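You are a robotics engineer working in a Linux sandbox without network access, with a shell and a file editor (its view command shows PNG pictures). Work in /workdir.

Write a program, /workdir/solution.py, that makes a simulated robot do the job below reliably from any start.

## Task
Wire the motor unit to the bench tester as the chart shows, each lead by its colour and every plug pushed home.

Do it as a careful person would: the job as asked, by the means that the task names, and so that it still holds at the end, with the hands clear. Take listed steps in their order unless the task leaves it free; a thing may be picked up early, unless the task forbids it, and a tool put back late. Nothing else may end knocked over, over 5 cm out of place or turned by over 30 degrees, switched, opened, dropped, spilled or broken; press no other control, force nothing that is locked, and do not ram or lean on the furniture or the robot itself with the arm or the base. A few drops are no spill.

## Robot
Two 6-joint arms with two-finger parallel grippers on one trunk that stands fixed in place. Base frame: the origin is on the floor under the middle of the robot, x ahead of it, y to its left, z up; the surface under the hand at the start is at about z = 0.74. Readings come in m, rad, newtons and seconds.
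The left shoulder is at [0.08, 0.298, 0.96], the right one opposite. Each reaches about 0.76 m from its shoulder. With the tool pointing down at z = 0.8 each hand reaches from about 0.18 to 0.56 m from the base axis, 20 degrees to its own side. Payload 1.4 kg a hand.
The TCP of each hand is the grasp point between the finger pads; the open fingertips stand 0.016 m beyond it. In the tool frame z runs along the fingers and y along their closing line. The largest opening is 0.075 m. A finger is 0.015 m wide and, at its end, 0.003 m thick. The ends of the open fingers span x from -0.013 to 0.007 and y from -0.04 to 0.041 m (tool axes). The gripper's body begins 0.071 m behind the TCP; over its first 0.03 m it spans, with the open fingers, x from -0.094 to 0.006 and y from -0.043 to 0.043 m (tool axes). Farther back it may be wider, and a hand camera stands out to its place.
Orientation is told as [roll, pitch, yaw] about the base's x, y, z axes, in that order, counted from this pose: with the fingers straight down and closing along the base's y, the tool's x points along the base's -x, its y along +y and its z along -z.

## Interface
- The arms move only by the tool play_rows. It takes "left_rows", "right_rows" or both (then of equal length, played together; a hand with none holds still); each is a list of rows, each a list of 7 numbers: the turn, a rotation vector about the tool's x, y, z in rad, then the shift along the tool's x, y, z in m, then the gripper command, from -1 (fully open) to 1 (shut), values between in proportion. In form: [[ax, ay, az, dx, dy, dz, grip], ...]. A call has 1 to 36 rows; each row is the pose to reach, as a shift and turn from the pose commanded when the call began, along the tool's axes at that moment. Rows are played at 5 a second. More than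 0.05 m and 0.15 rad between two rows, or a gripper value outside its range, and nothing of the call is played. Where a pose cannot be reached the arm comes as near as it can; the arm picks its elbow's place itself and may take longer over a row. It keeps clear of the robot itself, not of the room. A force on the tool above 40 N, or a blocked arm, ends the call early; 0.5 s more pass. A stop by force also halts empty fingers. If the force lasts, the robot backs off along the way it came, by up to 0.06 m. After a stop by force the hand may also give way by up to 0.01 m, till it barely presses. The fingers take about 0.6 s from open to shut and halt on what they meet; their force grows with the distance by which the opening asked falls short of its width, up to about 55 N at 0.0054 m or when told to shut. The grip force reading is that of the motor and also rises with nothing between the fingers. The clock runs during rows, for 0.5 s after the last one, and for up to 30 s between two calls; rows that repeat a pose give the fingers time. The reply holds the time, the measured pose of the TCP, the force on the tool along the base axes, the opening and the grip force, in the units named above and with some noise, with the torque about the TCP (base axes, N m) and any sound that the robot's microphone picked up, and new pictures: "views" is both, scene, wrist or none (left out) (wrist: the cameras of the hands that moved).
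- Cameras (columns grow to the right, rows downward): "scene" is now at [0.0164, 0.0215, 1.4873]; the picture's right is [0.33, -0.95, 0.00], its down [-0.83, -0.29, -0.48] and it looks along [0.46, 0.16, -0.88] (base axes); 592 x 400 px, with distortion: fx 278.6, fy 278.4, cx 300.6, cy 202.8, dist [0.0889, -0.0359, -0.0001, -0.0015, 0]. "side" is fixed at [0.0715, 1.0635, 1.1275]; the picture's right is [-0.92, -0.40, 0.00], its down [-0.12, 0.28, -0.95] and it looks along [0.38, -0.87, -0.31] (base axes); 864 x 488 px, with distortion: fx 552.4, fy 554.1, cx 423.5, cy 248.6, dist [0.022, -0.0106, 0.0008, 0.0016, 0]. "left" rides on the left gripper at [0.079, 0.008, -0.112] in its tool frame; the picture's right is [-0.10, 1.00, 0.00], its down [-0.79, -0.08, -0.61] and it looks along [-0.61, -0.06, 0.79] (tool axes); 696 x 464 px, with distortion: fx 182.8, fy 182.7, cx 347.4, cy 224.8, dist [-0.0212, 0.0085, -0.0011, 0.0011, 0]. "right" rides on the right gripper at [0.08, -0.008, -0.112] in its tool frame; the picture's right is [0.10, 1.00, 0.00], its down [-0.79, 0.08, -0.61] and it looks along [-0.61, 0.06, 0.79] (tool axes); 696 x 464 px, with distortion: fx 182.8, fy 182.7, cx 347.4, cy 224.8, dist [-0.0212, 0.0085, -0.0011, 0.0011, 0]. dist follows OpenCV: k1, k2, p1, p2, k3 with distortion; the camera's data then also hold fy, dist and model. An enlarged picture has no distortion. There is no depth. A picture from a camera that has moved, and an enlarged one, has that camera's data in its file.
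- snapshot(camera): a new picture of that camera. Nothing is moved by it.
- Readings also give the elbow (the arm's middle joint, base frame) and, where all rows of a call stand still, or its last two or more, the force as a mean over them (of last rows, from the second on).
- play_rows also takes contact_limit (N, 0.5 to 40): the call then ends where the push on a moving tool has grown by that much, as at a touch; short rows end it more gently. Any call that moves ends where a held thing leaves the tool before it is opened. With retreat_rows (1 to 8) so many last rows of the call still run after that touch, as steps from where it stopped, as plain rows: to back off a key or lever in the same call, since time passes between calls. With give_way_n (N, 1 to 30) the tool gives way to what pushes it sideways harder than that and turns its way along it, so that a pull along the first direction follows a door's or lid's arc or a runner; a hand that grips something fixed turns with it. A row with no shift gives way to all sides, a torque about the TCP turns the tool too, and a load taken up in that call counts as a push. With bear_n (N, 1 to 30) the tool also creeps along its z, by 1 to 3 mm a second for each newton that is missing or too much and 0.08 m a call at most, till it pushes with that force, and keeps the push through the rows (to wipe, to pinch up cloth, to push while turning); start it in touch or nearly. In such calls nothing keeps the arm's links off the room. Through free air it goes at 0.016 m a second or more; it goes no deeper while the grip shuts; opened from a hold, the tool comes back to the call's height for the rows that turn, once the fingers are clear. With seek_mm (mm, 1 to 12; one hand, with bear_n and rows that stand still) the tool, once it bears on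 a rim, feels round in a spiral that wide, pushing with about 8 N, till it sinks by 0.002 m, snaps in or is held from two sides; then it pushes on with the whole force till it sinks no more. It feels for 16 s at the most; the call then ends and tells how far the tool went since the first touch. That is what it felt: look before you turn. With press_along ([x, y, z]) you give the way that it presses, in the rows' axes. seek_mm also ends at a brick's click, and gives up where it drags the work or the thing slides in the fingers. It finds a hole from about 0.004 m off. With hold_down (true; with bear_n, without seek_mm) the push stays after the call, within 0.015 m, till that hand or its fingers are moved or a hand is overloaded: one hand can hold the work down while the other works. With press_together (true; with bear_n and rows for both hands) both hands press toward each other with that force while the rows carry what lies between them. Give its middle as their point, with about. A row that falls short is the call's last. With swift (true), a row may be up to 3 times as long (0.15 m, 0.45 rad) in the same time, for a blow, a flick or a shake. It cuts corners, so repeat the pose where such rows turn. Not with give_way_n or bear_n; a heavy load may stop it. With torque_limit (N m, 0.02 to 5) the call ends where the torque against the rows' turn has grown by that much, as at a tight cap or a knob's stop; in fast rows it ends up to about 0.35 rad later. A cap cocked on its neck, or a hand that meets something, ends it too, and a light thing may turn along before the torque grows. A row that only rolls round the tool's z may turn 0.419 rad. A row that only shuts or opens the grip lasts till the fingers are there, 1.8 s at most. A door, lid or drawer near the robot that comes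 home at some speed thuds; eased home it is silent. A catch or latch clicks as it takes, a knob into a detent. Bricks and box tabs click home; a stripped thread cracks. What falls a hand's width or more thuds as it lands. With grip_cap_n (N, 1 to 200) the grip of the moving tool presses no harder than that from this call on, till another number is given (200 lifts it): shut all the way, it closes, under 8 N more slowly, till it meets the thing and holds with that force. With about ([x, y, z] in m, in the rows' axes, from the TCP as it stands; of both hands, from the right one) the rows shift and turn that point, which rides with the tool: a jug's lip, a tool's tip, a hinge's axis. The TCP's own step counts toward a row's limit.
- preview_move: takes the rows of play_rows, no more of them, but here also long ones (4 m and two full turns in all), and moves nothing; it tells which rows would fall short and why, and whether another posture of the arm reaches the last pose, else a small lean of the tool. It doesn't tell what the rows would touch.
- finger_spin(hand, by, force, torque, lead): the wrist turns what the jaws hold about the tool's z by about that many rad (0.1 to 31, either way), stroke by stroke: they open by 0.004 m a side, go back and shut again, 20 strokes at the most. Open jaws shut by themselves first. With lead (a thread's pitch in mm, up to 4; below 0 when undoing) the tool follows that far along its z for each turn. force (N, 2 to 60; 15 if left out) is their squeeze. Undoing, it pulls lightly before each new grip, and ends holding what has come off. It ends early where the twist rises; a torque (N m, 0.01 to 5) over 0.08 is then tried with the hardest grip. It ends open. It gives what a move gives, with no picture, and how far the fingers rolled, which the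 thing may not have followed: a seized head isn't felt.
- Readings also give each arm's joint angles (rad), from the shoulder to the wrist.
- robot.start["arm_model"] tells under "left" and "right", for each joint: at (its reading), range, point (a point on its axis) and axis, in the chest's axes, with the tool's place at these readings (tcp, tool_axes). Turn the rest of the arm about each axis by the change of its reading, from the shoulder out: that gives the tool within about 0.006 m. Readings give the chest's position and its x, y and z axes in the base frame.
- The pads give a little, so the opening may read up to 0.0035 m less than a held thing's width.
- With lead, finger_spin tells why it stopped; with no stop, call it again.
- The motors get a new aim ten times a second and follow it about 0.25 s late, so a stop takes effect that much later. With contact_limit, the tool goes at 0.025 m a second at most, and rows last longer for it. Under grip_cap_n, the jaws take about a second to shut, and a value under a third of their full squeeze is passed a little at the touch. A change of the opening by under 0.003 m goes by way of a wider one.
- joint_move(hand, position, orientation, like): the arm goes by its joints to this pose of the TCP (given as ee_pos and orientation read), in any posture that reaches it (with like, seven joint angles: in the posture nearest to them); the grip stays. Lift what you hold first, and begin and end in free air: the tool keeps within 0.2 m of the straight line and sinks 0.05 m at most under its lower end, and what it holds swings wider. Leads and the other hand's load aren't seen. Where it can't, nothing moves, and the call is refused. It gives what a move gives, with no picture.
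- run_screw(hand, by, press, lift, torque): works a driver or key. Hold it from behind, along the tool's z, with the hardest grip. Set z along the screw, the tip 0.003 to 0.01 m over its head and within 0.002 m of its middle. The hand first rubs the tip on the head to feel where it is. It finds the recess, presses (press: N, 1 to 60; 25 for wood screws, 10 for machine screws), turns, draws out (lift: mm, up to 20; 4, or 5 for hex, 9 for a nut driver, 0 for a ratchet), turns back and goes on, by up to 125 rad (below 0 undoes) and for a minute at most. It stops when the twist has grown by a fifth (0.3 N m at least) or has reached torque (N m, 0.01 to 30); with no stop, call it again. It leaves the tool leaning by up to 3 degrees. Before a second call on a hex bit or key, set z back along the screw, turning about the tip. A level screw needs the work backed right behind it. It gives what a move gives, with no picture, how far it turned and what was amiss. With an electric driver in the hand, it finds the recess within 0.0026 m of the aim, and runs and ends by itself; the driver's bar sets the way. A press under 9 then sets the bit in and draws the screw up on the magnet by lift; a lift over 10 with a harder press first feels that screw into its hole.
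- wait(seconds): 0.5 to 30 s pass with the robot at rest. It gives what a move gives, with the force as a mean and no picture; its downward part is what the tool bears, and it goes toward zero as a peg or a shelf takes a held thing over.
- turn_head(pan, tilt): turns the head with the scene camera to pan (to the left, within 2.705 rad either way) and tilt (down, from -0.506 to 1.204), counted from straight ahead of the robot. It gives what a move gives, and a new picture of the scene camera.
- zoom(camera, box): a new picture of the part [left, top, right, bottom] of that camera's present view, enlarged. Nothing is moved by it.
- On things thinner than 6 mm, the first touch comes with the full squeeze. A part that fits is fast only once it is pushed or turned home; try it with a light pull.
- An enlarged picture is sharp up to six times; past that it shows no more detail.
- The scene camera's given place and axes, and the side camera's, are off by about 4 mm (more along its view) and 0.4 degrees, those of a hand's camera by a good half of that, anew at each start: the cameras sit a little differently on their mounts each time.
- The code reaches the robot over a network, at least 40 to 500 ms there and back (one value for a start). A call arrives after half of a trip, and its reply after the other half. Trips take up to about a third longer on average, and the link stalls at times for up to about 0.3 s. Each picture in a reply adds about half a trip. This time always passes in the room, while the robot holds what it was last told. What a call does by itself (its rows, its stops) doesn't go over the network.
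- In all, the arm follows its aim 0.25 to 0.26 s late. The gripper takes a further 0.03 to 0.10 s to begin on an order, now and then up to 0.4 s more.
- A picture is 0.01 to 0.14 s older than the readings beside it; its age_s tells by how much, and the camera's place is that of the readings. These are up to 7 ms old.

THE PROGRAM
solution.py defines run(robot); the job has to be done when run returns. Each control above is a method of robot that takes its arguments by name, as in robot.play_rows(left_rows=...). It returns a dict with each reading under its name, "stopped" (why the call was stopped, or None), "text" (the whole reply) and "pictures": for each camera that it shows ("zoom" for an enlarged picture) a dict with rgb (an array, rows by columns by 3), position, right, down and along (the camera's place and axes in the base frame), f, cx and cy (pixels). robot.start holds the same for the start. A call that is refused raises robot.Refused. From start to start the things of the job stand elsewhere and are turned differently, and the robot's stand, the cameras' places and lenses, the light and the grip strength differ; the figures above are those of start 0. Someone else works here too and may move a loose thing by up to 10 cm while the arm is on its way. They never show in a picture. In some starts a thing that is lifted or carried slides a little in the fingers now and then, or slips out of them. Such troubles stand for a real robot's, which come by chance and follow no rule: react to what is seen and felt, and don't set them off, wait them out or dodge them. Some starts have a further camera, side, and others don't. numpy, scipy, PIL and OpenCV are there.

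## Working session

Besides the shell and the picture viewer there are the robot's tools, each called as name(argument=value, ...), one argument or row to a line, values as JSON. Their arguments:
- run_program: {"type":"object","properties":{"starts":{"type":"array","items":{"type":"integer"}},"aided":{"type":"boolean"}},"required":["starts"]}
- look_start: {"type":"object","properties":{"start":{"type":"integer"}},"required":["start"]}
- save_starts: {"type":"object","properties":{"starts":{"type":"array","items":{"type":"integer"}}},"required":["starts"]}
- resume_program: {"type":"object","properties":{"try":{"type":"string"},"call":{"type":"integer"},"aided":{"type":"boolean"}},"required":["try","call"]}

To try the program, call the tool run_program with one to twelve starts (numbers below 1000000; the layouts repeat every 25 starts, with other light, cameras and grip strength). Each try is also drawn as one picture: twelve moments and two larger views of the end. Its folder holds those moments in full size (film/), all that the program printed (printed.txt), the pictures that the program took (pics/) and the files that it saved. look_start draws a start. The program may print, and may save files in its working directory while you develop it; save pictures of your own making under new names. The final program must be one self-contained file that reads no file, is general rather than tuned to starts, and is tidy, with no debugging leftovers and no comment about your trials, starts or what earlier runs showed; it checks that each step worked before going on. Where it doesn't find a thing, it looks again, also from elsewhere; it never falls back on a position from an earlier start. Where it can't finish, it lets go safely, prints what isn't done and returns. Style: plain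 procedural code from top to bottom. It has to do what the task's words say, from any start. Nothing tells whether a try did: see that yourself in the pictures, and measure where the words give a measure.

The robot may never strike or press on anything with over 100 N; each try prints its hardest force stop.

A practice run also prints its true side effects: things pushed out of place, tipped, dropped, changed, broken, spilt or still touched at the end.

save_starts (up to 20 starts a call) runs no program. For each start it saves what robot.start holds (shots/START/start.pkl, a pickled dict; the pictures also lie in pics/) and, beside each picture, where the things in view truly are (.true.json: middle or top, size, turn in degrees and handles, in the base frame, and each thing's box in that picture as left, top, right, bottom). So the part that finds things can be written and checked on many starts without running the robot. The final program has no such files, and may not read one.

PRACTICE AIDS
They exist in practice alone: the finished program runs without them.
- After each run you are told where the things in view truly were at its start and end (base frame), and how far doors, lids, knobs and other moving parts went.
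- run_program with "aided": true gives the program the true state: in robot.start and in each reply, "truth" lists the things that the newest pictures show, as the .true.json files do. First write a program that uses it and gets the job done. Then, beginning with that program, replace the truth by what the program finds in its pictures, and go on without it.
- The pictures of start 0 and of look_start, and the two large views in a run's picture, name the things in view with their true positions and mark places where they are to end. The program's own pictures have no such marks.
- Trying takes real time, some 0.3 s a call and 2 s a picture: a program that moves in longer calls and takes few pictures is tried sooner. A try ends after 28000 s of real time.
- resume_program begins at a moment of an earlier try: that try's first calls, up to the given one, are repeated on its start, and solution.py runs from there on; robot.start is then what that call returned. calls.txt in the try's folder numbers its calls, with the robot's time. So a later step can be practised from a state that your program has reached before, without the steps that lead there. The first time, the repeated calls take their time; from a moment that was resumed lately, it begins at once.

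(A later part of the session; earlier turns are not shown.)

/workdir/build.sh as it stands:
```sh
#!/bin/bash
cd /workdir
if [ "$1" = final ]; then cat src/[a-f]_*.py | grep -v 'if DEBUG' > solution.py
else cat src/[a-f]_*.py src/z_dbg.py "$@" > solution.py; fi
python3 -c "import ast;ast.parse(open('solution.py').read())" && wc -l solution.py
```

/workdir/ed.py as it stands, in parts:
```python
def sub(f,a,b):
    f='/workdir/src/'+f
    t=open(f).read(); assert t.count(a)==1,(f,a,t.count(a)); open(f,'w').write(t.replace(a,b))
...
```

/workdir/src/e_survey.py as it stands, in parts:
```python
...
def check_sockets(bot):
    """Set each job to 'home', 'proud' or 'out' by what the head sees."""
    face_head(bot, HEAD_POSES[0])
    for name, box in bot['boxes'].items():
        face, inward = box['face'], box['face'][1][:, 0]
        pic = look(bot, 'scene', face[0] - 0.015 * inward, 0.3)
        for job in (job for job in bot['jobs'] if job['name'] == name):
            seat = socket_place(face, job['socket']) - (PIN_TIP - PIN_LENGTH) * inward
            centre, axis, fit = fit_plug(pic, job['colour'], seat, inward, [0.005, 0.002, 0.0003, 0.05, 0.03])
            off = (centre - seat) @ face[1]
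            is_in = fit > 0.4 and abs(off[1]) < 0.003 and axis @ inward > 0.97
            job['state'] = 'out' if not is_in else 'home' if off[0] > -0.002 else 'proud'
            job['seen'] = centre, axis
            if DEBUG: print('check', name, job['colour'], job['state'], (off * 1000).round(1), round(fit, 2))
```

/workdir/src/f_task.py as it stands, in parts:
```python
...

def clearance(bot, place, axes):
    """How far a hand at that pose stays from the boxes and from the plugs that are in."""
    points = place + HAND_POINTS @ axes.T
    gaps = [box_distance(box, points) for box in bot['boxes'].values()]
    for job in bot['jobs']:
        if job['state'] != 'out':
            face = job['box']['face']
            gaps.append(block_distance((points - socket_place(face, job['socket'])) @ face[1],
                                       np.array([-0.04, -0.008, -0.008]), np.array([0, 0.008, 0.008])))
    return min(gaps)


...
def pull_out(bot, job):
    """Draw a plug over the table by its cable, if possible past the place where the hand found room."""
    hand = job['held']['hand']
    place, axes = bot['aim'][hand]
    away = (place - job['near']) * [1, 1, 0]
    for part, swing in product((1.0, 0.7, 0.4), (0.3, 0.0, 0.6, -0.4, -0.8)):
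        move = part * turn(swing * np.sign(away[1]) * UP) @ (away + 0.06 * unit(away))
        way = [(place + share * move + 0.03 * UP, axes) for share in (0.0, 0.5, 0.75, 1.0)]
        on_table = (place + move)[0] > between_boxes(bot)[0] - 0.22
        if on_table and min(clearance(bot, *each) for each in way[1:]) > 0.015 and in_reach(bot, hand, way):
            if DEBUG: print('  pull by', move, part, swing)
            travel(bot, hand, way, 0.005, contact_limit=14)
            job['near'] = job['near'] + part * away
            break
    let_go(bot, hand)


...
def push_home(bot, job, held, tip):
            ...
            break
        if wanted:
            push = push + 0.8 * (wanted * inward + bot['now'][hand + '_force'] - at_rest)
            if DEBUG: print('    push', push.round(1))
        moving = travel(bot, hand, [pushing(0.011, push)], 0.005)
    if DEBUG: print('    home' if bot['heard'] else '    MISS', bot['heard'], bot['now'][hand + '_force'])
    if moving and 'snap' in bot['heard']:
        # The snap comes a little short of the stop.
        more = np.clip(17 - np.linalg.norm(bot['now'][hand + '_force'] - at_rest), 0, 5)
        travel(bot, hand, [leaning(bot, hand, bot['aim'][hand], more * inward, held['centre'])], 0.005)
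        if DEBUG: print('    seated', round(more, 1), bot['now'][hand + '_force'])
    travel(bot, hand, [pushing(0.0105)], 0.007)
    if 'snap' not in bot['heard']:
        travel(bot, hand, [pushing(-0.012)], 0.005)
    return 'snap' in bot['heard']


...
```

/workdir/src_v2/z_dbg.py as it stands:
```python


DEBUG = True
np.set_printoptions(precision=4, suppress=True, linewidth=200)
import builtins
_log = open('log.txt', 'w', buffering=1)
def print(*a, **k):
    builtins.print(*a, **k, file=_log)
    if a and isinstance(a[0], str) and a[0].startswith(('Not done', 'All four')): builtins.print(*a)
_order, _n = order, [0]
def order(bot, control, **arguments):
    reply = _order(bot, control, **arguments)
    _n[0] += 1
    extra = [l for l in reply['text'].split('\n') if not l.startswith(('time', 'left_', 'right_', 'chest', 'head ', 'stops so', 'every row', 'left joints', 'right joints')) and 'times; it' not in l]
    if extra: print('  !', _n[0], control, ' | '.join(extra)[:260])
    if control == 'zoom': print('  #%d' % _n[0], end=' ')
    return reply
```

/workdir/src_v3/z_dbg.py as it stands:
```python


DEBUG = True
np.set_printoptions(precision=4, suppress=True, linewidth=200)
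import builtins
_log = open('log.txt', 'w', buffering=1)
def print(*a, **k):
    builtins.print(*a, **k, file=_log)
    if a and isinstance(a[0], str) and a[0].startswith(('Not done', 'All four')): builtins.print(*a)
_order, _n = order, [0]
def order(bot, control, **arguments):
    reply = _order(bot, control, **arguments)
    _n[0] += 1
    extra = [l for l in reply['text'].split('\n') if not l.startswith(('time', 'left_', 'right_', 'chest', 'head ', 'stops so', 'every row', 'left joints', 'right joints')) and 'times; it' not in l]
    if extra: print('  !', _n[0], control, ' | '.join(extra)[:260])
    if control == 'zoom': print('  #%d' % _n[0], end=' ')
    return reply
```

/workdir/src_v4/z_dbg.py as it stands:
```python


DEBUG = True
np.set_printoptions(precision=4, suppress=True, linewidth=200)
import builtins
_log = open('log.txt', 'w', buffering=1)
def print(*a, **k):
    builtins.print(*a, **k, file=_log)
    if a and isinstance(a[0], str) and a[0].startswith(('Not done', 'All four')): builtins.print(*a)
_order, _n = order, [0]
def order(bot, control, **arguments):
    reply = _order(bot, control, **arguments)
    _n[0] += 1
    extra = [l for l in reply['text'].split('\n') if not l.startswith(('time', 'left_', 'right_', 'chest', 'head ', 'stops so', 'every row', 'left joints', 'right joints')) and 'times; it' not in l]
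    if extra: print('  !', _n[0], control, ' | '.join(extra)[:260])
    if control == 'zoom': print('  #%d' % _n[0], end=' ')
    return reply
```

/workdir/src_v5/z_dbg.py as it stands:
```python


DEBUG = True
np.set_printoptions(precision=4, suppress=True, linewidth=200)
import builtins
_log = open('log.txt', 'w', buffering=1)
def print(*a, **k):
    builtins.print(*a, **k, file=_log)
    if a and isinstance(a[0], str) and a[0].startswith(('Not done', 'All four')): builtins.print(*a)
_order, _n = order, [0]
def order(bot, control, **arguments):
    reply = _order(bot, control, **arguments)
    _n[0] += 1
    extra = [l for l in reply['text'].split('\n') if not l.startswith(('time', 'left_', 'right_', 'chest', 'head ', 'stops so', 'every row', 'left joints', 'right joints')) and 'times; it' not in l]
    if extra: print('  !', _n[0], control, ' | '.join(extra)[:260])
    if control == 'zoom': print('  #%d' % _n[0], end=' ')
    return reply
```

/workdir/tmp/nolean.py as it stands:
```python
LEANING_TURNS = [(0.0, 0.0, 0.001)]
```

```bash
cd /workdir && cat tmp/depths.py; ls runs/037_start1016 runs/034_start1016; grep -h -o 'check [a-z ]* \(home\|proud\) \[[^]]*\]' runs/03[0-4]_*/log.txt runs/02[5-9]_*/log.txt | sed 's/.*\[//; s/\]//' | awk '{print $1}' | python3 -c "
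import sys,numpy as np
v=np.array([float(x) for x in sys.stdin]);print(len(v));print(np.histogram(v,np.arange(-3,1.5,0.25)))"; grep -h 'home heard' runs/034_*/log.txt | sed 's/.*\[//; s/\]//' | awk -F, '{print $1}' | python3 -c "
import sys,numpy as np
v=np.array([float(x) for x in sys.stdin]);print(len(v));print(np.percentile(v,[0,5,25,50,75,95,100]))"
```

```text
import glob,re,numpy as np
rows=[]
for f in sorted(glob.glob('runs/02[3-9]_*/log.txt')+glob.glob('runs/030_*/log.txt')):
    L=open(f).read()
    ch=re.findall(r'check (motor unit|tester) (\w+) (\w+) \[\s*(\S+)\s+(\S+)',L)[-8:]
    if len(ch)<8: continue
    segs=re.split(r'=== ',L)
    for name in ('motor unit','tester'):
        offs={c[1]:float(c[3]) for c in ch if c[0]==name and c[2]=='home'}
        if len(offs)<4: continue
        top=np.sort(list(offs.values()))[-2]
        for col,o in offs.items():
            s=[x for x in segs if re.match(r'\d+ s %s %s '%(name,col),x) and 'home heard' in x]
            if not s: continue
            s=s[-1]
            F=re.findall(r'home heard: (\w[\w ]*) \[(\S+),',s)[-1]
            rows.append((o-top,f.split('/')[1],name,col,s.count('    push '),'blocked' in s,F))
rows.sort()
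print(len(rows),np.percentile([r[0] for r in rows],[0,1,5,10,25,50,75,100]))
for r in rows[:30]: print(round(r[0],1),*r[1:])
for n in range(5):
    a=[r[0] for r in rows if r[4]==n]
    if a: print(n,len(a),np.mean(a).round(2),np.min(a).round(1))
runs/034_start1016:
calls.txt
film
film.png
log.txt
pics
printed.txt
solution.py

runs/037_start1016:
calls.txt
film
film.png
log.txt
pics
printed.txt
solution.py
415
(array([  0,   0,   0,   1,   2,   0,   2,   0,   6,   8,  15,  20,  67,
        94, 192,   8,   0]), array([-3.  , -2.75, -2.5 , -2.25, -2.  , -1.75, -1.5 , -1.25, -1.  ,
       -0.75, -0.5 , -0.25,  0.  ,  0.25,  0.5 ,  0.75,  1.  ,  1.25]))
94
[-27.    -23.61  -18.8   -15.9   -14.     -9.865  -4.4  ]
```

```bash
cd /workdir && python3 - <<'E'
exec(open('ed.py').read())
sub('f_task.py','''def clearance(bot, place, axes):
    """How far a hand at that pose stays from the boxes and from the plugs that are in."""''','''def clearance(bot, place, axes, lead=0.04):
    """How far a hand at that pose stays from the boxes, and from that length of the leads that are in."""''')
sub('f_task.py','np.array([-0.04, -0.008, -0.008]), np.array([0, 0.008, 0.008])','np.array([-lead, -0.008, -0.008]), np.array([0, 0.008, 0.008])')
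sub('f_task.py','''    """Draw a plug over the table by its cable, if possible past the place where the hand found room."""''','''    """Draw a plug over the table by its cable, if possible past the place where the hand found room,
    and wide of the cables that hang from the sockets."""''')
sub('f_task.py','for part, swing in product((1.0, 0.7, 0.4), (0.3, 0.0, 0.6, -0.4, -0.8)):','for lead, part, swing in product((0.16, 0.04), (1.0, 0.7, 0.5, 0.35), (0.3, 0.0, 0.6, 0.9, -0.4, -0.8)):')
sub('f_task.py','min(clearance(bot, *each) for each in way[1:]) > 0.015','min(clearance(bot, *each, lead) for each in way[1:]) > 0.015')
sub('f_task.py',"print('  pull by', move, part, swing)","print('  pull by', move, lead, part, swing)")
sub('f_task.py',"more = np.clip(17 - np.linalg.norm(bot['now'][hand + '_force'] - at_rest), 0, 5)","more = np.clip((17 - np.linalg.norm(bot['now'][hand + '_force'] - at_rest)) / 2, 0, 4)")
sub('e_survey.py',"'home' if off[0] > -0.002 else 'proud'","'home' if off[0] > -0.0012 else 'proud'")
E
grep -n "lead, part, swing in\|/ 2, 0, 4\|0.0012\|each, lead" src/*.py; ./build.sh resume_run.py tmp/nolean.py; awk 'length>120' src/[a-f]*.py | grep -v 'if DEBUG'
```

```text
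src/e_survey.py:115:            job['state'] = 'out' if not is_in else 'home' if off[0] > -0.0012 else 'proud'
src/f_task.py:260:    for lead, part, swing in product((0.16, 0.04), (1.0, 0.7, 0.5, 0.35), (0.3, 0.0, 0.6, 0.9, -0.4, -0.8)):
src/f_task.py:264:        if on_table and min(clearance(bot, *each, lead) for each in way[1:]) > 0.015 and in_reach(bot, hand, way):
src/f_task.py:358:        more = np.clip((17 - np.linalg.norm(bot['now'][hand + '_force'] - at_rest)) / 2, 0, 4)
1309 solution.py
```

resume_program(
  try="034_start1016",
  call=208,
)

```text
start 1016: the program ran to its end; ended at 538 s after 76 calls; force stops 0; side effects: none; picture: runs/038_start1016/film.png
truly, at the start (base frame, m): red lead middle [0.354, 0.07, 0.743]; red plug middle [0.383, 0.443, 0.747], turned -28.0 degrees; red plug middle [0.383, -0.303, 0.747], turned -152.0 degrees; blue lead middle [0.221, 0.025, 0.743]; blue plug middle [0.253, 0.398, 0.747], turned -28.0 degrees; blue plug middle [0.248, -0.348, 0.747], turned -152.0 degrees; yellow lead middle [0.415, 0.11, 0.743]; yellow plug middle [0.459, 0.482, 0.747], turned -30.0 degrees; yellow plug middle [0.428, -0.264, 0.747], turned -154.0 degrees; green lead middle [0.308, 0.07, 0.743]; green plug middle [0.337, 0.443, 0.747], turned -28.0 degrees; green plug middle [0.337, -0.303, 0.747], turned -152.0 degrees
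truly, at the end (base frame, m): red lead middle [0.342, 0.088, 0.752]; red plug middle [0.452, 0.382, 0.782], turned -91.0 degrees; red plug middle [0.451, -0.194, 0.781], turned -90.0 degrees; blue lead middle [0.292, 0.092, 0.753]; blue plug middle [0.452, 0.334, 0.782], turned -91.0 degrees; blue plug middle [0.452, -0.098, 0.782], turned -90.0 degrees; yellow lead middle [0.309, 0.036, 0.756]; yellow plug middle [0.452, 0.286, 0.782], turned -91.0 degrees; yellow plug middle [0.452, -0.243, 0.782], turned -89.0 degrees; green lead middle [0.28, 0.07, 0.753]; green plug middle [0.452, 0.238, 0.782], turned -91.0 degrees; green plug middle [0.452, -0.146, 0.781], turned -91.0 degrees; outlet guard middle [0.305, 0.67, 0.77], turned -90.0 degrees; new impeller middle [0.43, 0.64, 0.752], turned -80.0 degrees
All four leads are wired as the chart shows.
```

```bash
cd /workdir && cut -c1-160 runs/038_start1016/log.txt | grep -v 'gaps\|preview_move\|None' | tail -50
```

```text
  #6 check tester blue home [ 0.3 -0.   0. ] 0.91
check tester green home [0.1 0.1 0. ] 0.88
check tester red home [ 0.1 -0.1  0. ] 0.86
check tester yellow out [0. 0. 0.] 0.0
  #7 found tester yellow [ 0.4223 -0.2521  0.7475] -71.0 clutter 0.0
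=== 403 s tester yellow try 1  right [ 0.4223 -0.2521  0.7475]
  #8 === 403 s tester yellow try 1 CABLE dist 0.253 left [ 0.4431 -0.0001  0.7475]
  grasp is left [3.142 0.75  0.    0.    0.   ]
  #12   hover cable [array([-5.,  5.]), array([-10.,  14.]), array([-15.,  23.]), array([  5., -23.]), array([  2., -10.]), array([-2., -0.]), array([-7.,  8.])
  #17   pinch [-4.5, 3.8, 6.7] 0.0
  width 0.0011 59.5 [-4.5, 3.8, 6.7] 
  pull by [-0.1725  0.146   0.    ] 0.16 0.7 0.9
  #24 found tester yellow [ 0.3664 -0.0972  0.7475] -45.0 clutter 0.094
  #25 === 448 s tester yellow try 2 CABLE dist 0.175 left [0.2893 0.0604 0.7475]
  grasp is left [3.142 0.3   0.    0.    0.   ]
  #30   hover cable [array([-6., 14.]), array([-8., 26.]), array([  3., -22.]), array([  0., -11.]), array([-3.,  0.]), array([-5., 12.]), array([-7., 23.]), ar
  #35   pinch [-2.7, 2.1, 7.3] 0.0
  width 0.0026 59.6 [-2.7, 2.1, 7.3] 
  pull by [-0.0072  0.121   0.    ] 0.16 0.5 -0.4
  #41 found tester yellow [ 0.3344 -0.0063  0.7475] -66.0 clutter 0.002
=== 484 s tester yellow try 3  right [ 0.3344 -0.0063  0.7475]
  grasp is right [0.419 0.75  0.    0.001 0.   ]
  #50   hover [6.2 0.9 4.2] 0.0
  #53   tips [-2.5  2.1 -0.8] [ 3.  -0.1 -1.6] 
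  grasp [  3.6   3.8 -20.2] [-64.2  -1. ] fit 0.84 F [0.8, 6.1, -1.7]
  #55   grasp [-0.7 -0.8 -1.8] [-64.   -1.1] fit 0.79 F [-0.7, 0.2, 1.2]
  #57   grasp [-1.   0.1  0.4] [-64.   -1.1] fit 0.77 F [-0.7, -0.3, 1.6]
  width 0.0127 60.1 [-0.4, 1.5, 2.1] 
=== 506 s tester yellow try 3 carry
  #60       face 44 of 53 168
      held [-4.2  0.5 15.9] [-46.8  -0.4] fit 0.71 F [-2.1, -0.3, 1.7]
    tip [-50.   -1.9   7.9] [-2.   0.9]
  #62       face 38 of 45 168
      held [-4.8  0.8 16.3] [-47.   -0.5] fit 0.82 F [-2.7, -0.1, 1.4]
    tip [-7.5 -0.3  1.6] [-0.1  1.2]
  #64       face 36 of 42 168
      held [-4.8  0.4 16.2] [-47.1  -0.5] fit 0.82 F [-3.2, -0.2, 1.9]
    tip [-2.5  0.7 -0.1] [-0.  -0.2]
  ! 65 play_rows heard: snap
    home heard: snap [-12.5, -1.2, 4.9]
    seated 3.6 [-24.2, -2.5, 12.1]
  #71 check motor unit green home [ 0.2 -0.1  0. ] 0.91
check motor unit yellow home [0.1 0.1 0. ] 0.86
check motor unit blue home [ 0.3 -0.   0. ] 0.89
check motor unit red home [0.3 0.3 0. ] 0.86
  #72 check tester blue home [ 0.3 -0.   0. ] 0.91
check tester green home [0.1 0.1 0. ] 0.9
check tester red home [ 0.1 -0.1  0. ] 0.88
check tester yellow home [ 0.4 -0.5  0. ] 0.9
All four leads are wired as the chart shows.
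```

View /workdir/runs/038_start1016/film.png

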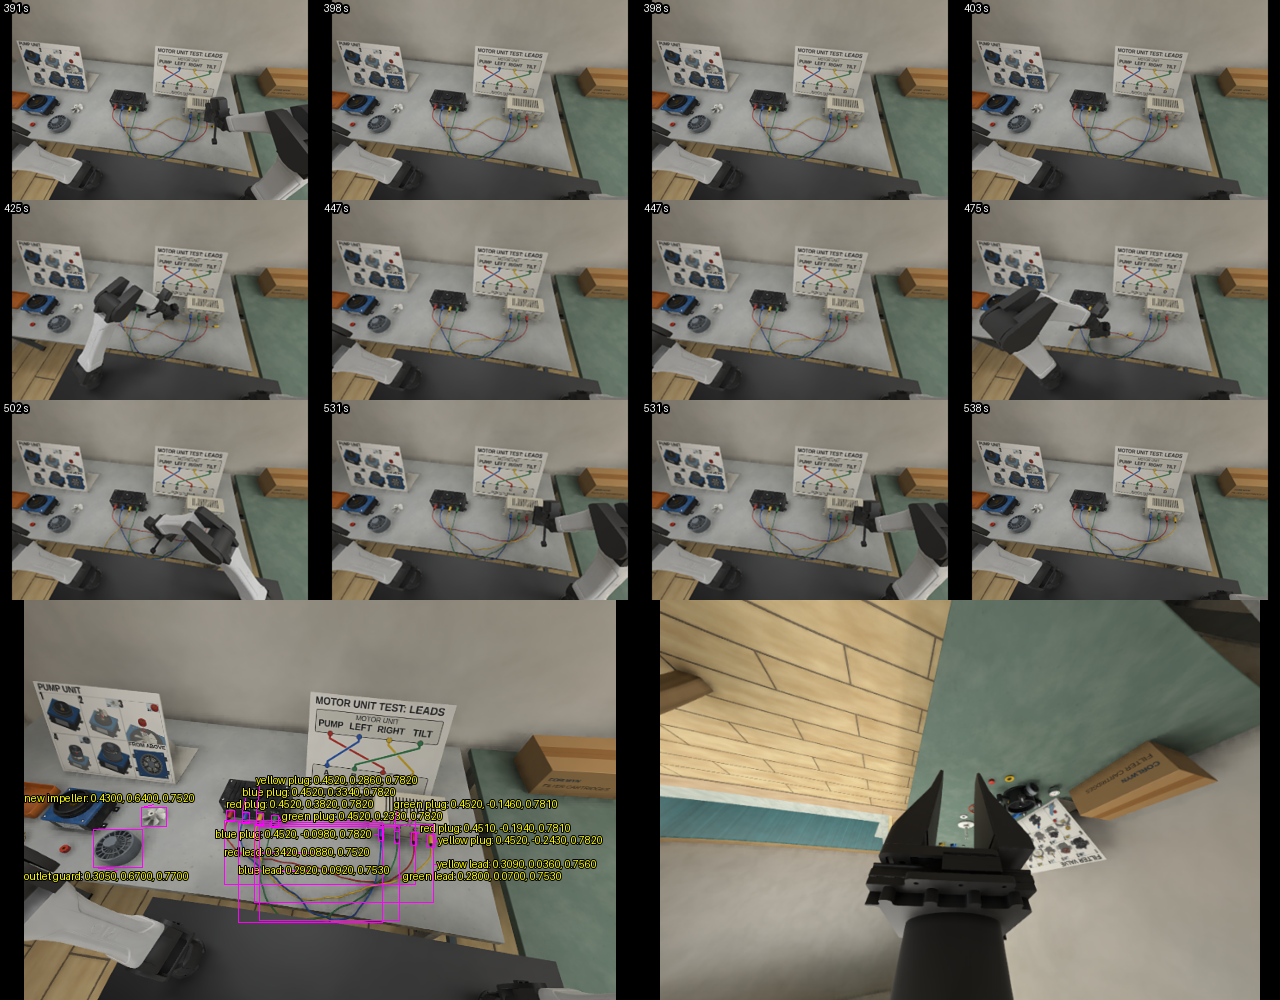

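```bash
cd /workdir && rm -rf src_v6 && cp -r src src_v6 && ./build.sh && grep -c "LEANING_TURNS = " solution.py && grep -c BLOB solution.py
```

```text
1286 solution.py
1
0
```

run_program(
  starts=[1016,1041,1066,1091,1042,1067,1005,2013,2019,1143,1141,1142],
)

```text
start 1016: the program ran to its end; ended at 452 s after 240 calls; force stops 2, the hardest at 40 N; side effects: none; picture: runs/039_start1016/film.png
truly, at the start (base frame, m): red lead middle [0.354, 0.07, 0.743]; red plug middle [0.383, 0.443, 0.747], turned -28.0 degrees; red plug middle [0.383, -0.303, 0.747], turned -152.0 degrees; blue lead middle [0.221, 0.025, 0.743]; blue plug middle [0.253, 0.398, 0.747], turned -28.0 degrees; blue plug middle [0.248, -0.348, 0.747], turned -152.0 degrees; yellow lead middle [0.415, 0.11, 0.743]; yellow plug middle [0.459, 0.482, 0.747], turned -30.0 degrees; yellow plug middle [0.428, -0.264, 0.747], turned -154.0 degrees; green lead middle [0.308, 0.07, 0.743]; green plug middle [0.337, 0.443, 0.747], turned -28.0 degrees; green plug middle [0.337, -0.303, 0.747], turned -152.0 degrees
truly, at the end (base frame, m): red lead middle [0.343, 0.088, 0.753]; red plug middle [0.452, 0.382, 0.782], turned -91.0 degrees; red plug middle [0.452, -0.194, 0.782], turned -90.0 degrees; blue lead middle [0.292, 0.091, 0.753]; blue plug middle [0.452, 0.334, 0.782], turned -90.0 degrees; blue plug middle [0.452, -0.098, 0.782], turned -91.0 degrees; yellow lead middle [0.329, 0.017, 0.753]; yellow plug middle [0.452, 0.286, 0.782], turned -91.0 degrees; yellow plug middle [0.452, -0.243, 0.782], turned -89.0 degrees; green lead middle [0.281, 0.075, 0.753]; green plug middle [0.452, 0.238, 0.782], turned -90.0 degrees; green plug middle [0.452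, -0.146, 0.782], turned -90.0 degrees; outlet guard middle [0.305, 0.67, 0.77], turned -90.0 degrees; new impeller middle [0.43, 0.64, 0.752], turned -80.0 degrees
All four leads are wired as the chart shows.

start 1041: the program ran to its end; ended at 444 s after 246 calls; force stops 1, the hardest at 40 N; side effects: none; picture: runs/039_start1041/film.png
truly, at the start (base frame, m): red lead middle [0.354, 0.07, 0.743]; red plug middle [0.383, 0.443, 0.747], turned -28.0 degrees; red plug middle [0.383, -0.303, 0.747], turned -152.0 degrees; blue lead middle [0.221, 0.025, 0.743]; blue plug middle [0.253, 0.398, 0.747], turned -28.0 degrees; blue plug middle [0.248, -0.348, 0.747], turned -152.0 degrees; yellow lead middle [0.415, 0.11, 0.743]; yellow plug middle [0.459, 0.482, 0.747], turned -30.0 degrees; yellow plug middle [0.428, -0.264, 0.747], turned -154.0 degrees; green lead middle [0.308, 0.07, 0.743]; green plug middle [0.337, 0.443, 0.747], turned -28.0 degrees; green plug middle [0.337, -0.303, 0.747], turned -152.0 degrees
truly, at the end (base frame, m): red lead middle [0.343, 0.088, 0.753]; red plug middle [0.452, 0.382, 0.782], turned -91.0 degrees; red plug middle [0.452, -0.194, 0.782], turned -91.0 degrees; blue lead middle [0.292, 0.091, 0.755]; blue plug middle [0.452, 0.334, 0.782], turned -90.0 degrees; blue plug middle [0.452, -0.098, 0.782], turned -91.0 degrees; yellow lead middle [0.329, 0.016, 0.753]; yellow plug middle [0.452, 0.286, 0.782], turned -90.0 degrees; yellow plug middle [0.452, -0.243, 0.782], turned -89.0 degrees; green lead middle [0.279, 0.055, 0.752]; green plug middle [0.452, 0.238, 0.782], turned -91.0 degrees; green plug middle [0.452, -0.146, 0.782], turned -90.0 degrees; outlet guard middle [0.305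, 0.67, 0.77], turned -90.0 degrees; new impeller middle [0.43, 0.64, 0.752], turned -80.0 degrees
All four leads are wired as the chart shows.

start 1066: the program ran to its end; ended at 409 s after 263 calls; force stops 0; side effects: none; picture: runs/039_start1066/film.png
truly, at the start (base frame, m): red lead middle [0.354, 0.07, 0.743]; red plug middle [0.383, 0.443, 0.747], turned -28.0 degrees; red plug middle [0.383, -0.303, 0.747], turned -152.0 degrees; blue lead middle [0.221, 0.025, 0.743]; blue plug middle [0.253, 0.398, 0.747], turned -28.0 degrees; blue plug middle [0.248, -0.348, 0.747], turned -152.0 degrees; yellow lead middle [0.415, 0.11, 0.743]; yellow plug middle [0.459, 0.482, 0.747], turned -30.0 degrees; yellow plug middle [0.428, -0.264, 0.747], turned -154.0 degrees; green lead middle [0.308, 0.07, 0.743]; green plug middle [0.337, 0.443, 0.747], turned -28.0 degrees; green plug middle [0.337, -0.303, 0.747], turned -152.0 degrees
truly, at the end (base frame, m): red lead middle [0.341, 0.086, 0.753]; red plug middle [0.452, 0.382, 0.782], turned -90.0 degrees; red plug middle [0.452, -0.194, 0.782], turned -90.0 degrees; blue lead middle [0.292, 0.091, 0.754]; blue plug middle [0.452, 0.334, 0.782], turned -90.0 degrees; blue plug middle [0.452, -0.098, 0.782], turned -89.0 degrees; yellow lead middle [0.328, 0.017, 0.753]; yellow plug middle [0.452, 0.286, 0.782], turned -91.0 degrees; yellow plug middle [0.452, -0.242, 0.782], turned -90.0 degrees; green lead middle [0.282, 0.075, 0.754]; green plug middle [0.452, 0.238, 0.782], turned -91.0 degrees; green plug middle [0.452, -0.146, 0.782], turned -89.0 degrees; outlet guard middle [0.305, 0.67, 0.77], turned -90.0 degrees; new impeller middle [0.43, 0.64, 0.752], turned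 -80.0 degrees
All four leads are wired as the chart shows.

start 1091: the program ran to its end; ended at 517 s after 265 calls; force stops 1, the hardest at 40 N; side effects: none; picture: runs/039_start1091/film.png
truly, at the start (base frame, m): red lead middle [0.354, 0.07, 0.743]; red plug middle [0.383, 0.443, 0.747], turned -28.0 degrees; red plug middle [0.383, -0.303, 0.747], turned -152.0 degrees; blue lead middle [0.221, 0.026, 0.743]; blue plug middle [0.253, 0.399, 0.747], turned -28.0 degrees; blue plug middle [0.248, -0.348, 0.747], turned -152.0 degrees; yellow lead middle [0.415, 0.11, 0.743]; yellow plug middle [0.458, 0.482, 0.747], turned -30.0 degrees; yellow plug middle [0.429, -0.264, 0.747], turned -154.0 degrees; green lead middle [0.308, 0.07, 0.743]; green plug middle [0.337, 0.443, 0.747], turned -28.0 degrees; green plug middle [0.337, -0.303, 0.747], turned -152.0 degrees
truly, at the end (base frame, m): red lead middle [0.341, 0.087, 0.754]; red plug middle [0.452, 0.382, 0.782], turned -90.0 degrees; red plug middle [0.452, -0.194, 0.782], turned -90.0 degrees; blue lead middle [0.293, 0.091, 0.754]; blue plug middle [0.452, 0.334, 0.782], turned -90.0 degrees; blue plug middle [0.452, -0.098, 0.782], turned -90.0 degrees; yellow lead middle [0.328, 0.017, 0.753]; yellow plug middle [0.452, 0.286, 0.782], turned -91.0 degrees; yellow plug middle [0.452, -0.242, 0.782], turned -90.0 degrees; green lead middle [0.282, 0.075, 0.753]; green plug middle [0.452, 0.238, 0.782], turned -91.0 degrees; green plug middle [0.452, -0.146, 0.782], turned -90.0 degrees; outlet guard middle [0.305, 0.67, 0.77], turned -90.0 degrees; new impeller middle [0.43, 0.64, 0.752], turned -80.0 degrees
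All four leads are wired as the chart shows.

start 1042: the program ran to its end; ended at 576 s after 305 calls; force stops 0; side effects: none; picture: runs/039_start1042/film.png
truly, at the start (base frame, m): red lead middle [0.465, 0.018, 0.743]; red plug middle [0.543, 0.351, 0.748], turned -68.0 degrees; red plug middle [0.48, -0.359, 0.747], turned -166.0 degrees; blue lead middle [0.346, 0.009, 0.743]; blue plug middle [0.365, 0.383, 0.747], turned -26.0 degrees; blue plug middle [0.386, -0.364, 0.747], turned -150.0 degrees; yellow lead middle [0.506, 0.002, 0.743]; yellow plug middle [0.53, 0.376, 0.747], turned -27.0 degrees; yellow plug middle [0.54, -0.371, 0.747], turned -151.0 degrees; green lead middle [0.43, 0.1, 0.743]; green plug middle [0.524, 0.461, 0.747], turned -25.0 degrees; green plug middle [0.415, -0.271, 0.747], turned -164.0 degrees
truly, at the end (base frame, m): red lead middle [0.43, 0.033, 0.754]; red plug middle [0.552, 0.332, 0.782], turned -90.0 degrees; red plug middle [0.552, -0.244, 0.782], turned -89.0 degrees; blue lead middle [0.392, 0.036, 0.754]; blue plug middle [0.552, 0.284, 0.782], turned -90.0 degrees; blue plug middle [0.552, -0.148, 0.782], turned -90.0 degrees; yellow lead middle [0.436, -0.03, 0.753]; yellow plug middle [0.552, 0.236, 0.782], turned -90.0 degrees; yellow plug middle [0.552, -0.292, 0.782], turned -89.0 degrees; green lead middle [0.396, 0.005, 0.753]; green plug middle [0.552, 0.188, 0.782], turned -90.0 degrees; green plug middle [0.552, -0.196, 0.782], turned -90.0 degrees; outlet guard middle [0.405, 0.62, 0.77], turned -90.0 degrees
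All four leads are wired as the chart shows.

start 1067: the program ran to its end; ended at 565 s after 351 calls; force stops 1, the hardest at 40 N; side effects: none; picture: runs/039_start1067/film.png
truly, at the start (base frame, m): red lead middle [0.465, 0.018, 0.743]; red plug middle [0.543, 0.351, 0.748], turned -68.0 degrees; red plug middle [0.48, -0.359, 0.747], turned -166.0 degrees; blue lead middle [0.346, 0.009, 0.743]; blue plug middle [0.365, 0.383, 0.747], turned -26.0 degrees; blue plug middle [0.386, -0.364, 0.747], turned -150.0 degrees; yellow lead middle [0.506, 0.002, 0.743]; yellow plug middle [0.53, 0.376, 0.747], turned -27.0 degrees; yellow plug middle [0.54, -0.371, 0.747], turned -151.0 degrees; green lead middle [0.43, 0.1, 0.743]; green plug middle [0.524, 0.461, 0.747], turned -25.0 degrees; green plug middle [0.415, -0.271, 0.747], turned -164.0 degrees; outlet guard middle [0.405, 0.62, 0.77], turned -90.0 degrees; new impeller middle [0.53, 0.59, 0.752], turned -80.0 degrees
truly, at the end (base frame, m): red lead middle [0.443, 0.055, 0.752]; red plug middle [0.552, 0.332, 0.782], turned -90.0 degrees; red plug middle [0.552, -0.244, 0.782], turned -91.0 degrees; blue lead middle [0.391, 0.036, 0.754]; blue plug middle [0.552, 0.284, 0.782], turned -90.0 degrees; blue plug middle [0.552, -0.148, 0.782], turned -90.0 degrees; yellow lead middle [0.429, -0.009, 0.753]; yellow plug middle [0.552, 0.236, 0.782], turned -91.0 degrees; yellow plug middle [0.552, -0.292, 0.782], turned -89.0 degrees; green lead middle [0.4, 0.004, 0.753]; green plug middle [0.552, 0.188, 0.782], turned -91.0 degrees; green plug middle [0.552, -0.196, 0.782], turned -90.0 degrees; outlet guard middle [0.405, 0.62, 0.77], turned -90.0 degrees
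All four leads are wired as the chart shows.

start 1005: the program ran to its end; ended at 423 s after 245 calls; force stops 0; side effects: none; picture: runs/039_start1005/film.png
truly, at the start (base frame, m): red lead middle [0.454, 0.02, 0.743]; red plug middle [0.483, 0.393, 0.747], turned -28.0 degrees; red plug middle [0.483, -0.353, 0.747], turned -152.0 degrees; blue lead middle [0.352, -0.04, 0.743]; blue plug middle [0.36, 0.334, 0.747], turned -25.0 degrees; blue plug middle [0.401, -0.411, 0.747], turned -149.0 degrees; yellow lead middle [0.5, 0.02, 0.743]; yellow plug middle [0.529, 0.393, 0.747], turned -28.0 degrees; yellow plug middle [0.529, -0.354, 0.747], turned -152.0 degrees; green lead middle [0.394, 0.044, 0.743]; green plug middle [0.422, 0.417, 0.747], turned -28.0 degrees; green plug middle [0.424, -0.329, 0.747], turned -152.0 degrees; outlet guard middle [0.405, 0.62, 0.77], turned -90.0 degrees; new impeller middle [0.53, 0.59, 0.752], turned -80.0 degrees
truly, at the end (base frame, m): red lead middle [0.435, 0.04, 0.753]; red plug middle [0.552, 0.332, 0.782], turned -91.0 degrees; red plug middle [0.552, -0.244, 0.782], turned -90.0 degrees; blue lead middle [0.392, 0.042, 0.755]; blue plug middle [0.552, 0.284, 0.782], turned -90.0 degrees; blue plug middle [0.552, -0.148, 0.782], turned -90.0 degrees; yellow lead middle [0.437, -0.037, 0.753]; yellow plug middle [0.552, 0.236, 0.782], turned -90.0 degrees; yellow plug middle [0.552, -0.292, 0.782], turned -90.0 degrees; green lead middle [0.379, 0.003, 0.753]; green plug middle [0.552, 0.188, 0.782], turned -90.0 degrees; green plug middle [0.551, -0.196, 0.782], turned -90.0 degrees; outlet guard middle [0.405, 0.62, 0.77], turned -90.0 degrees
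All four leads are wired as the chart shows.

start 2013: the program ran to its end; ended at 418 s after 251 calls; force stops 0; side effects: none; picture: runs/039_start2013/film.png
truly, at the start (base frame, m): red lead middle [0.404, 0.17, 0.743]; red plug middle [0.433, 0.543, 0.747], turned -28.0 degrees; red plug middle [0.433, -0.203, 0.747], turned -152.0 degrees; blue lead middle [0.278, 0.15, 0.743]; blue plug middle [0.301, 0.524, 0.747], turned -27.0 degrees; blue plug middle [0.314, -0.223, 0.747], turned -151.0 degrees; yellow lead middle [0.452, 0.104, 0.743]; yellow plug middle [0.449, 0.478, 0.747], turned -23.0 degrees; yellow plug middle [0.512, -0.266, 0.747], turned -147.0 degrees; green lead middle [0.343, 0.177, 0.743]; green plug middle [0.364, 0.55, 0.747], turned -27.0 degrees; green plug middle [0.379, -0.196, 0.747], turned -151.0 degrees
truly, at the end (base frame, m): red lead middle [0.387, 0.189, 0.754]; red plug middle [0.501, 0.481, 0.782], turned -88.0 degrees; red plug middle [0.502, -0.094, 0.782], turned -89.0 degrees; blue lead middle [0.339, 0.194, 0.754]; blue plug middle [0.501, 0.434, 0.782], turned -90.0 degrees; blue plug middle [0.502, 0.002, 0.782], turned -89.0 degrees; yellow lead middle [0.376, 0.129, 0.754]; yellow plug middle [0.501, 0.386, 0.782], turned -90.0 degrees; yellow plug middle [0.502, -0.142, 0.782], turned -91.0 degrees; green lead middle [0.326, 0.148, 0.754]; green plug middle [0.501, 0.338, 0.783], turned -90.0 degrees; green plug middle [0.502, -0.046, 0.783], turned -89.0 degrees; outlet guard middle [0.355, 0.77, 0.77], turned -90.0 degrees
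All four leads are wired as the chart shows.

start 2019: the program ran to its end; ended at 568 s after 292 calls; force stops 0; side effects: none; picture: runs/039_start2019/film.png
truly, at the start (base frame, m): red lead middle [0.404, 0.17, 0.743]; red plug middle [0.433, 0.543, 0.747], turned -28.0 degrees; red plug middle [0.433, -0.203, 0.747], turned -152.0 degrees; blue lead middle [0.289, 0.183, 0.743]; blue plug middle [0.327, 0.556, 0.747], turned -29.0 degrees; blue plug middle [0.309, -0.191, 0.747], turned -153.0 degrees; yellow lead middle [0.45, 0.17, 0.743]; yellow plug middle [0.479, 0.543, 0.747], turned -28.0 degrees; yellow plug middle [0.479, -0.203, 0.747], turned -152.0 degrees; green lead middle [0.358, 0.17, 0.743]; green plug middle [0.387, 0.543, 0.747], turned -28.0 degrees; green plug middle [0.387, -0.203, 0.747], turned -152.0 degrees
truly, at the end (base frame, m): red lead middle [0.388, 0.186, 0.754]; red plug middle [0.502, 0.482, 0.782], turned -90.0 degrees; red plug middle [0.502, -0.094, 0.782], turned -90.0 degrees; blue lead middle [0.339, 0.194, 0.754]; blue plug middle [0.502, 0.434, 0.782], turned -90.0 degrees; blue plug middle [0.502, 0.002, 0.782], turned -90.0 degrees; yellow lead middle [0.379, 0.119, 0.754]; yellow plug middle [0.502, 0.386, 0.782], turned -90.0 degrees; yellow plug middle [0.502, -0.142, 0.782], turned -89.0 degrees; green lead middle [0.331, 0.171, 0.753]; green plug middle [0.502, 0.338, 0.782], turned -90.0 degrees; green plug middle [0.502, -0.046, 0.782], turned -89.0 degrees; outlet guard middle [0.355, 0.77, 0.77], turned -90.0 degrees
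All four leads are wired as the chart shows.

start 1143: the program ran to its end; ended at 456 s after 234 calls; force stops 0; side effects: none; picture: runs/039_start1143/film.png
truly, at the start (base frame, m): red lead middle [0.404, 0.02, 0.743]; red plug middle [0.433, 0.393, 0.747], turned -28.0 degrees; red plug middle [0.433, -0.353, 0.747], turned -152.0 degrees; blue lead middle [0.288, 0.017, 0.743]; blue plug middle [0.31, 0.391, 0.747], turned -27.0 degrees; blue plug middle [0.325, -0.356, 0.747], turned -151.0 degrees; yellow lead middle [0.45, 0.02, 0.743]; yellow plug middle [0.479, 0.393, 0.747], turned -28.0 degrees; yellow plug middle [0.479, -0.353, 0.747], turned -152.0 degrees; green lead middle [0.358, 0.02, 0.743]; green plug middle [0.387, 0.393, 0.747], turned -28.0 degrees; green plug middle [0.387, -0.353, 0.747], turned -152.0 degrees
truly, at the end (base frame, m): red lead middle [0.39, 0.037, 0.753]; red plug middle [0.502, 0.332, 0.782], turned -90.0 degrees; red plug middle [0.502, -0.244, 0.782], turned -90.0 degrees; blue lead middle [0.342, 0.041, 0.755]; blue plug middle [0.502, 0.284, 0.782], turned -90.0 degrees; blue plug middle [0.502, -0.148, 0.782], turned -90.0 degrees; yellow lead middle [0.38, -0.034, 0.753]; yellow plug middle [0.502, 0.236, 0.782], turned -90.0 degrees; yellow plug middle [0.502, -0.292, 0.782], turned -90.0 degrees; green lead middle [0.328, 0.004, 0.753]; green plug middle [0.502, 0.188, 0.782], turned -91.0 degrees; green plug middle [0.502, -0.196, 0.782], turned -90.0 degrees; outlet guard middle [0.355, 0.62, 0.77], turned -90.0 degrees
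All four leads are wired as the chart shows.

start 1141: the program ran to its end; ended at 402 s after 256 calls; force stops 2, the hardest at 40 N; side effects: none; picture: runs/039_start1141/film.png
truly, at the start (base frame, m): red lead middle [0.354, 0.07, 0.743]; red plug middle [0.383, 0.443, 0.747], turned -28.0 degrees; red plug middle [0.383, -0.303, 0.747], turned -152.0 degrees; blue lead middle [0.221, 0.026, 0.743]; blue plug middle [0.253, 0.399, 0.747], turned -28.0 degrees; blue plug middle [0.248, -0.348, 0.747], turned -152.0 degrees; yellow lead middle [0.415, 0.11, 0.743]; yellow plug middle [0.458, 0.482, 0.747], turned -30.0 degrees; yellow plug middle [0.429, -0.264, 0.747], turned -154.0 degrees; green lead middle [0.308, 0.07, 0.743]; green plug middle [0.337, 0.443, 0.747], turned -28.0 degrees; green plug middle [0.337, -0.303, 0.747], turned -152.0 degrees
truly, at the end (base frame, m): red lead middle [0.341, 0.086, 0.754]; red plug middle [0.451, 0.382, 0.782], turned -89.0 degrees; red plug middle [0.452, -0.194, 0.782], turned -90.0 degrees; blue lead middle [0.291, 0.093, 0.754]; blue plug middle [0.452, 0.334, 0.782], turned -90.0 degrees; blue plug middle [0.451, -0.098, 0.782], turned -89.0 degrees; yellow lead middle [0.327, 0.019, 0.753]; yellow plug middle [0.452, 0.286, 0.782], turned -91.0 degrees; yellow plug middle [0.452, -0.242, 0.782], turned -89.0 degrees; green lead middle [0.281, 0.077, 0.753]; green plug middle [0.452, 0.238, 0.782], turned -91.0 degrees; green plug middle [0.45, -0.146, 0.782], turned -90.0 degrees; outlet guard middle [0.305, 0.67, 0.77], turned -90.0 degrees; new impeller middle [0.43, 0.64, 0.752], turned -80.0 degrees
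All four leads are wired as the chart shows.

start 1142: the program ran to its end; ended at 570 s after 276 calls; force stops 0; side effects: none; picture: runs/039_start1142/film.png
truly, at the start (base frame, m): red lead middle [0.465, 0.018, 0.743]; red plug middle [0.543, 0.351, 0.748], turned -68.0 degrees; red plug middle [0.48, -0.359, 0.747], turned -166.0 degrees; blue lead middle [0.346, 0.009, 0.743]; blue plug middle [0.365, 0.383, 0.747], turned -26.0 degrees; blue plug middle [0.386, -0.364, 0.747], turned -150.0 degrees; yellow lead middle [0.506, 0.002, 0.743]; yellow plug middle [0.53, 0.376, 0.747], turned -27.0 degrees; yellow plug middle [0.54, -0.371, 0.747], turned -151.0 degrees; green lead middle [0.43, 0.1, 0.743]; green plug middle [0.524, 0.461, 0.747], turned -25.0 degrees; green plug middle [0.415, -0.271, 0.747], turned -164.0 degrees; outlet guard middle [0.405, 0.62, 0.77], turned -90.0 degrees; new impeller middle [0.53, 0.59, 0.752], turned -80.0 degrees
truly, at the end (base frame, m): red lead middle [0.433, 0.041, 0.754]; red plug middle [0.552, 0.332, 0.782], turned -90.0 degrees; red plug middle [0.552, -0.244, 0.782], turned -90.0 degrees; blue lead middle [0.393, 0.035, 0.755]; blue plug middle [0.552, 0.284, 0.782], turned -90.0 degrees; blue plug middle [0.552, -0.148, 0.782], turned -90.0 degrees; yellow lead middle [0.439, -0.036, 0.752]; yellow plug middle [0.552, 0.236, 0.782], turned -90.0 degrees; yellow plug middle [0.552, -0.292, 0.782], turned -91.0 degrees; green lead middle [0.396, -0.002, 0.753]; green plug middle [0.552, 0.188, 0.782], turned -92.0 degrees; green plug middle [0.552, -0.196, 0.782], turned -90.0 degrees; outlet guard middle [0.405, 0.62, 0.77], turned -90.0 degrees
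All four leads are wired as the chart shows.
```

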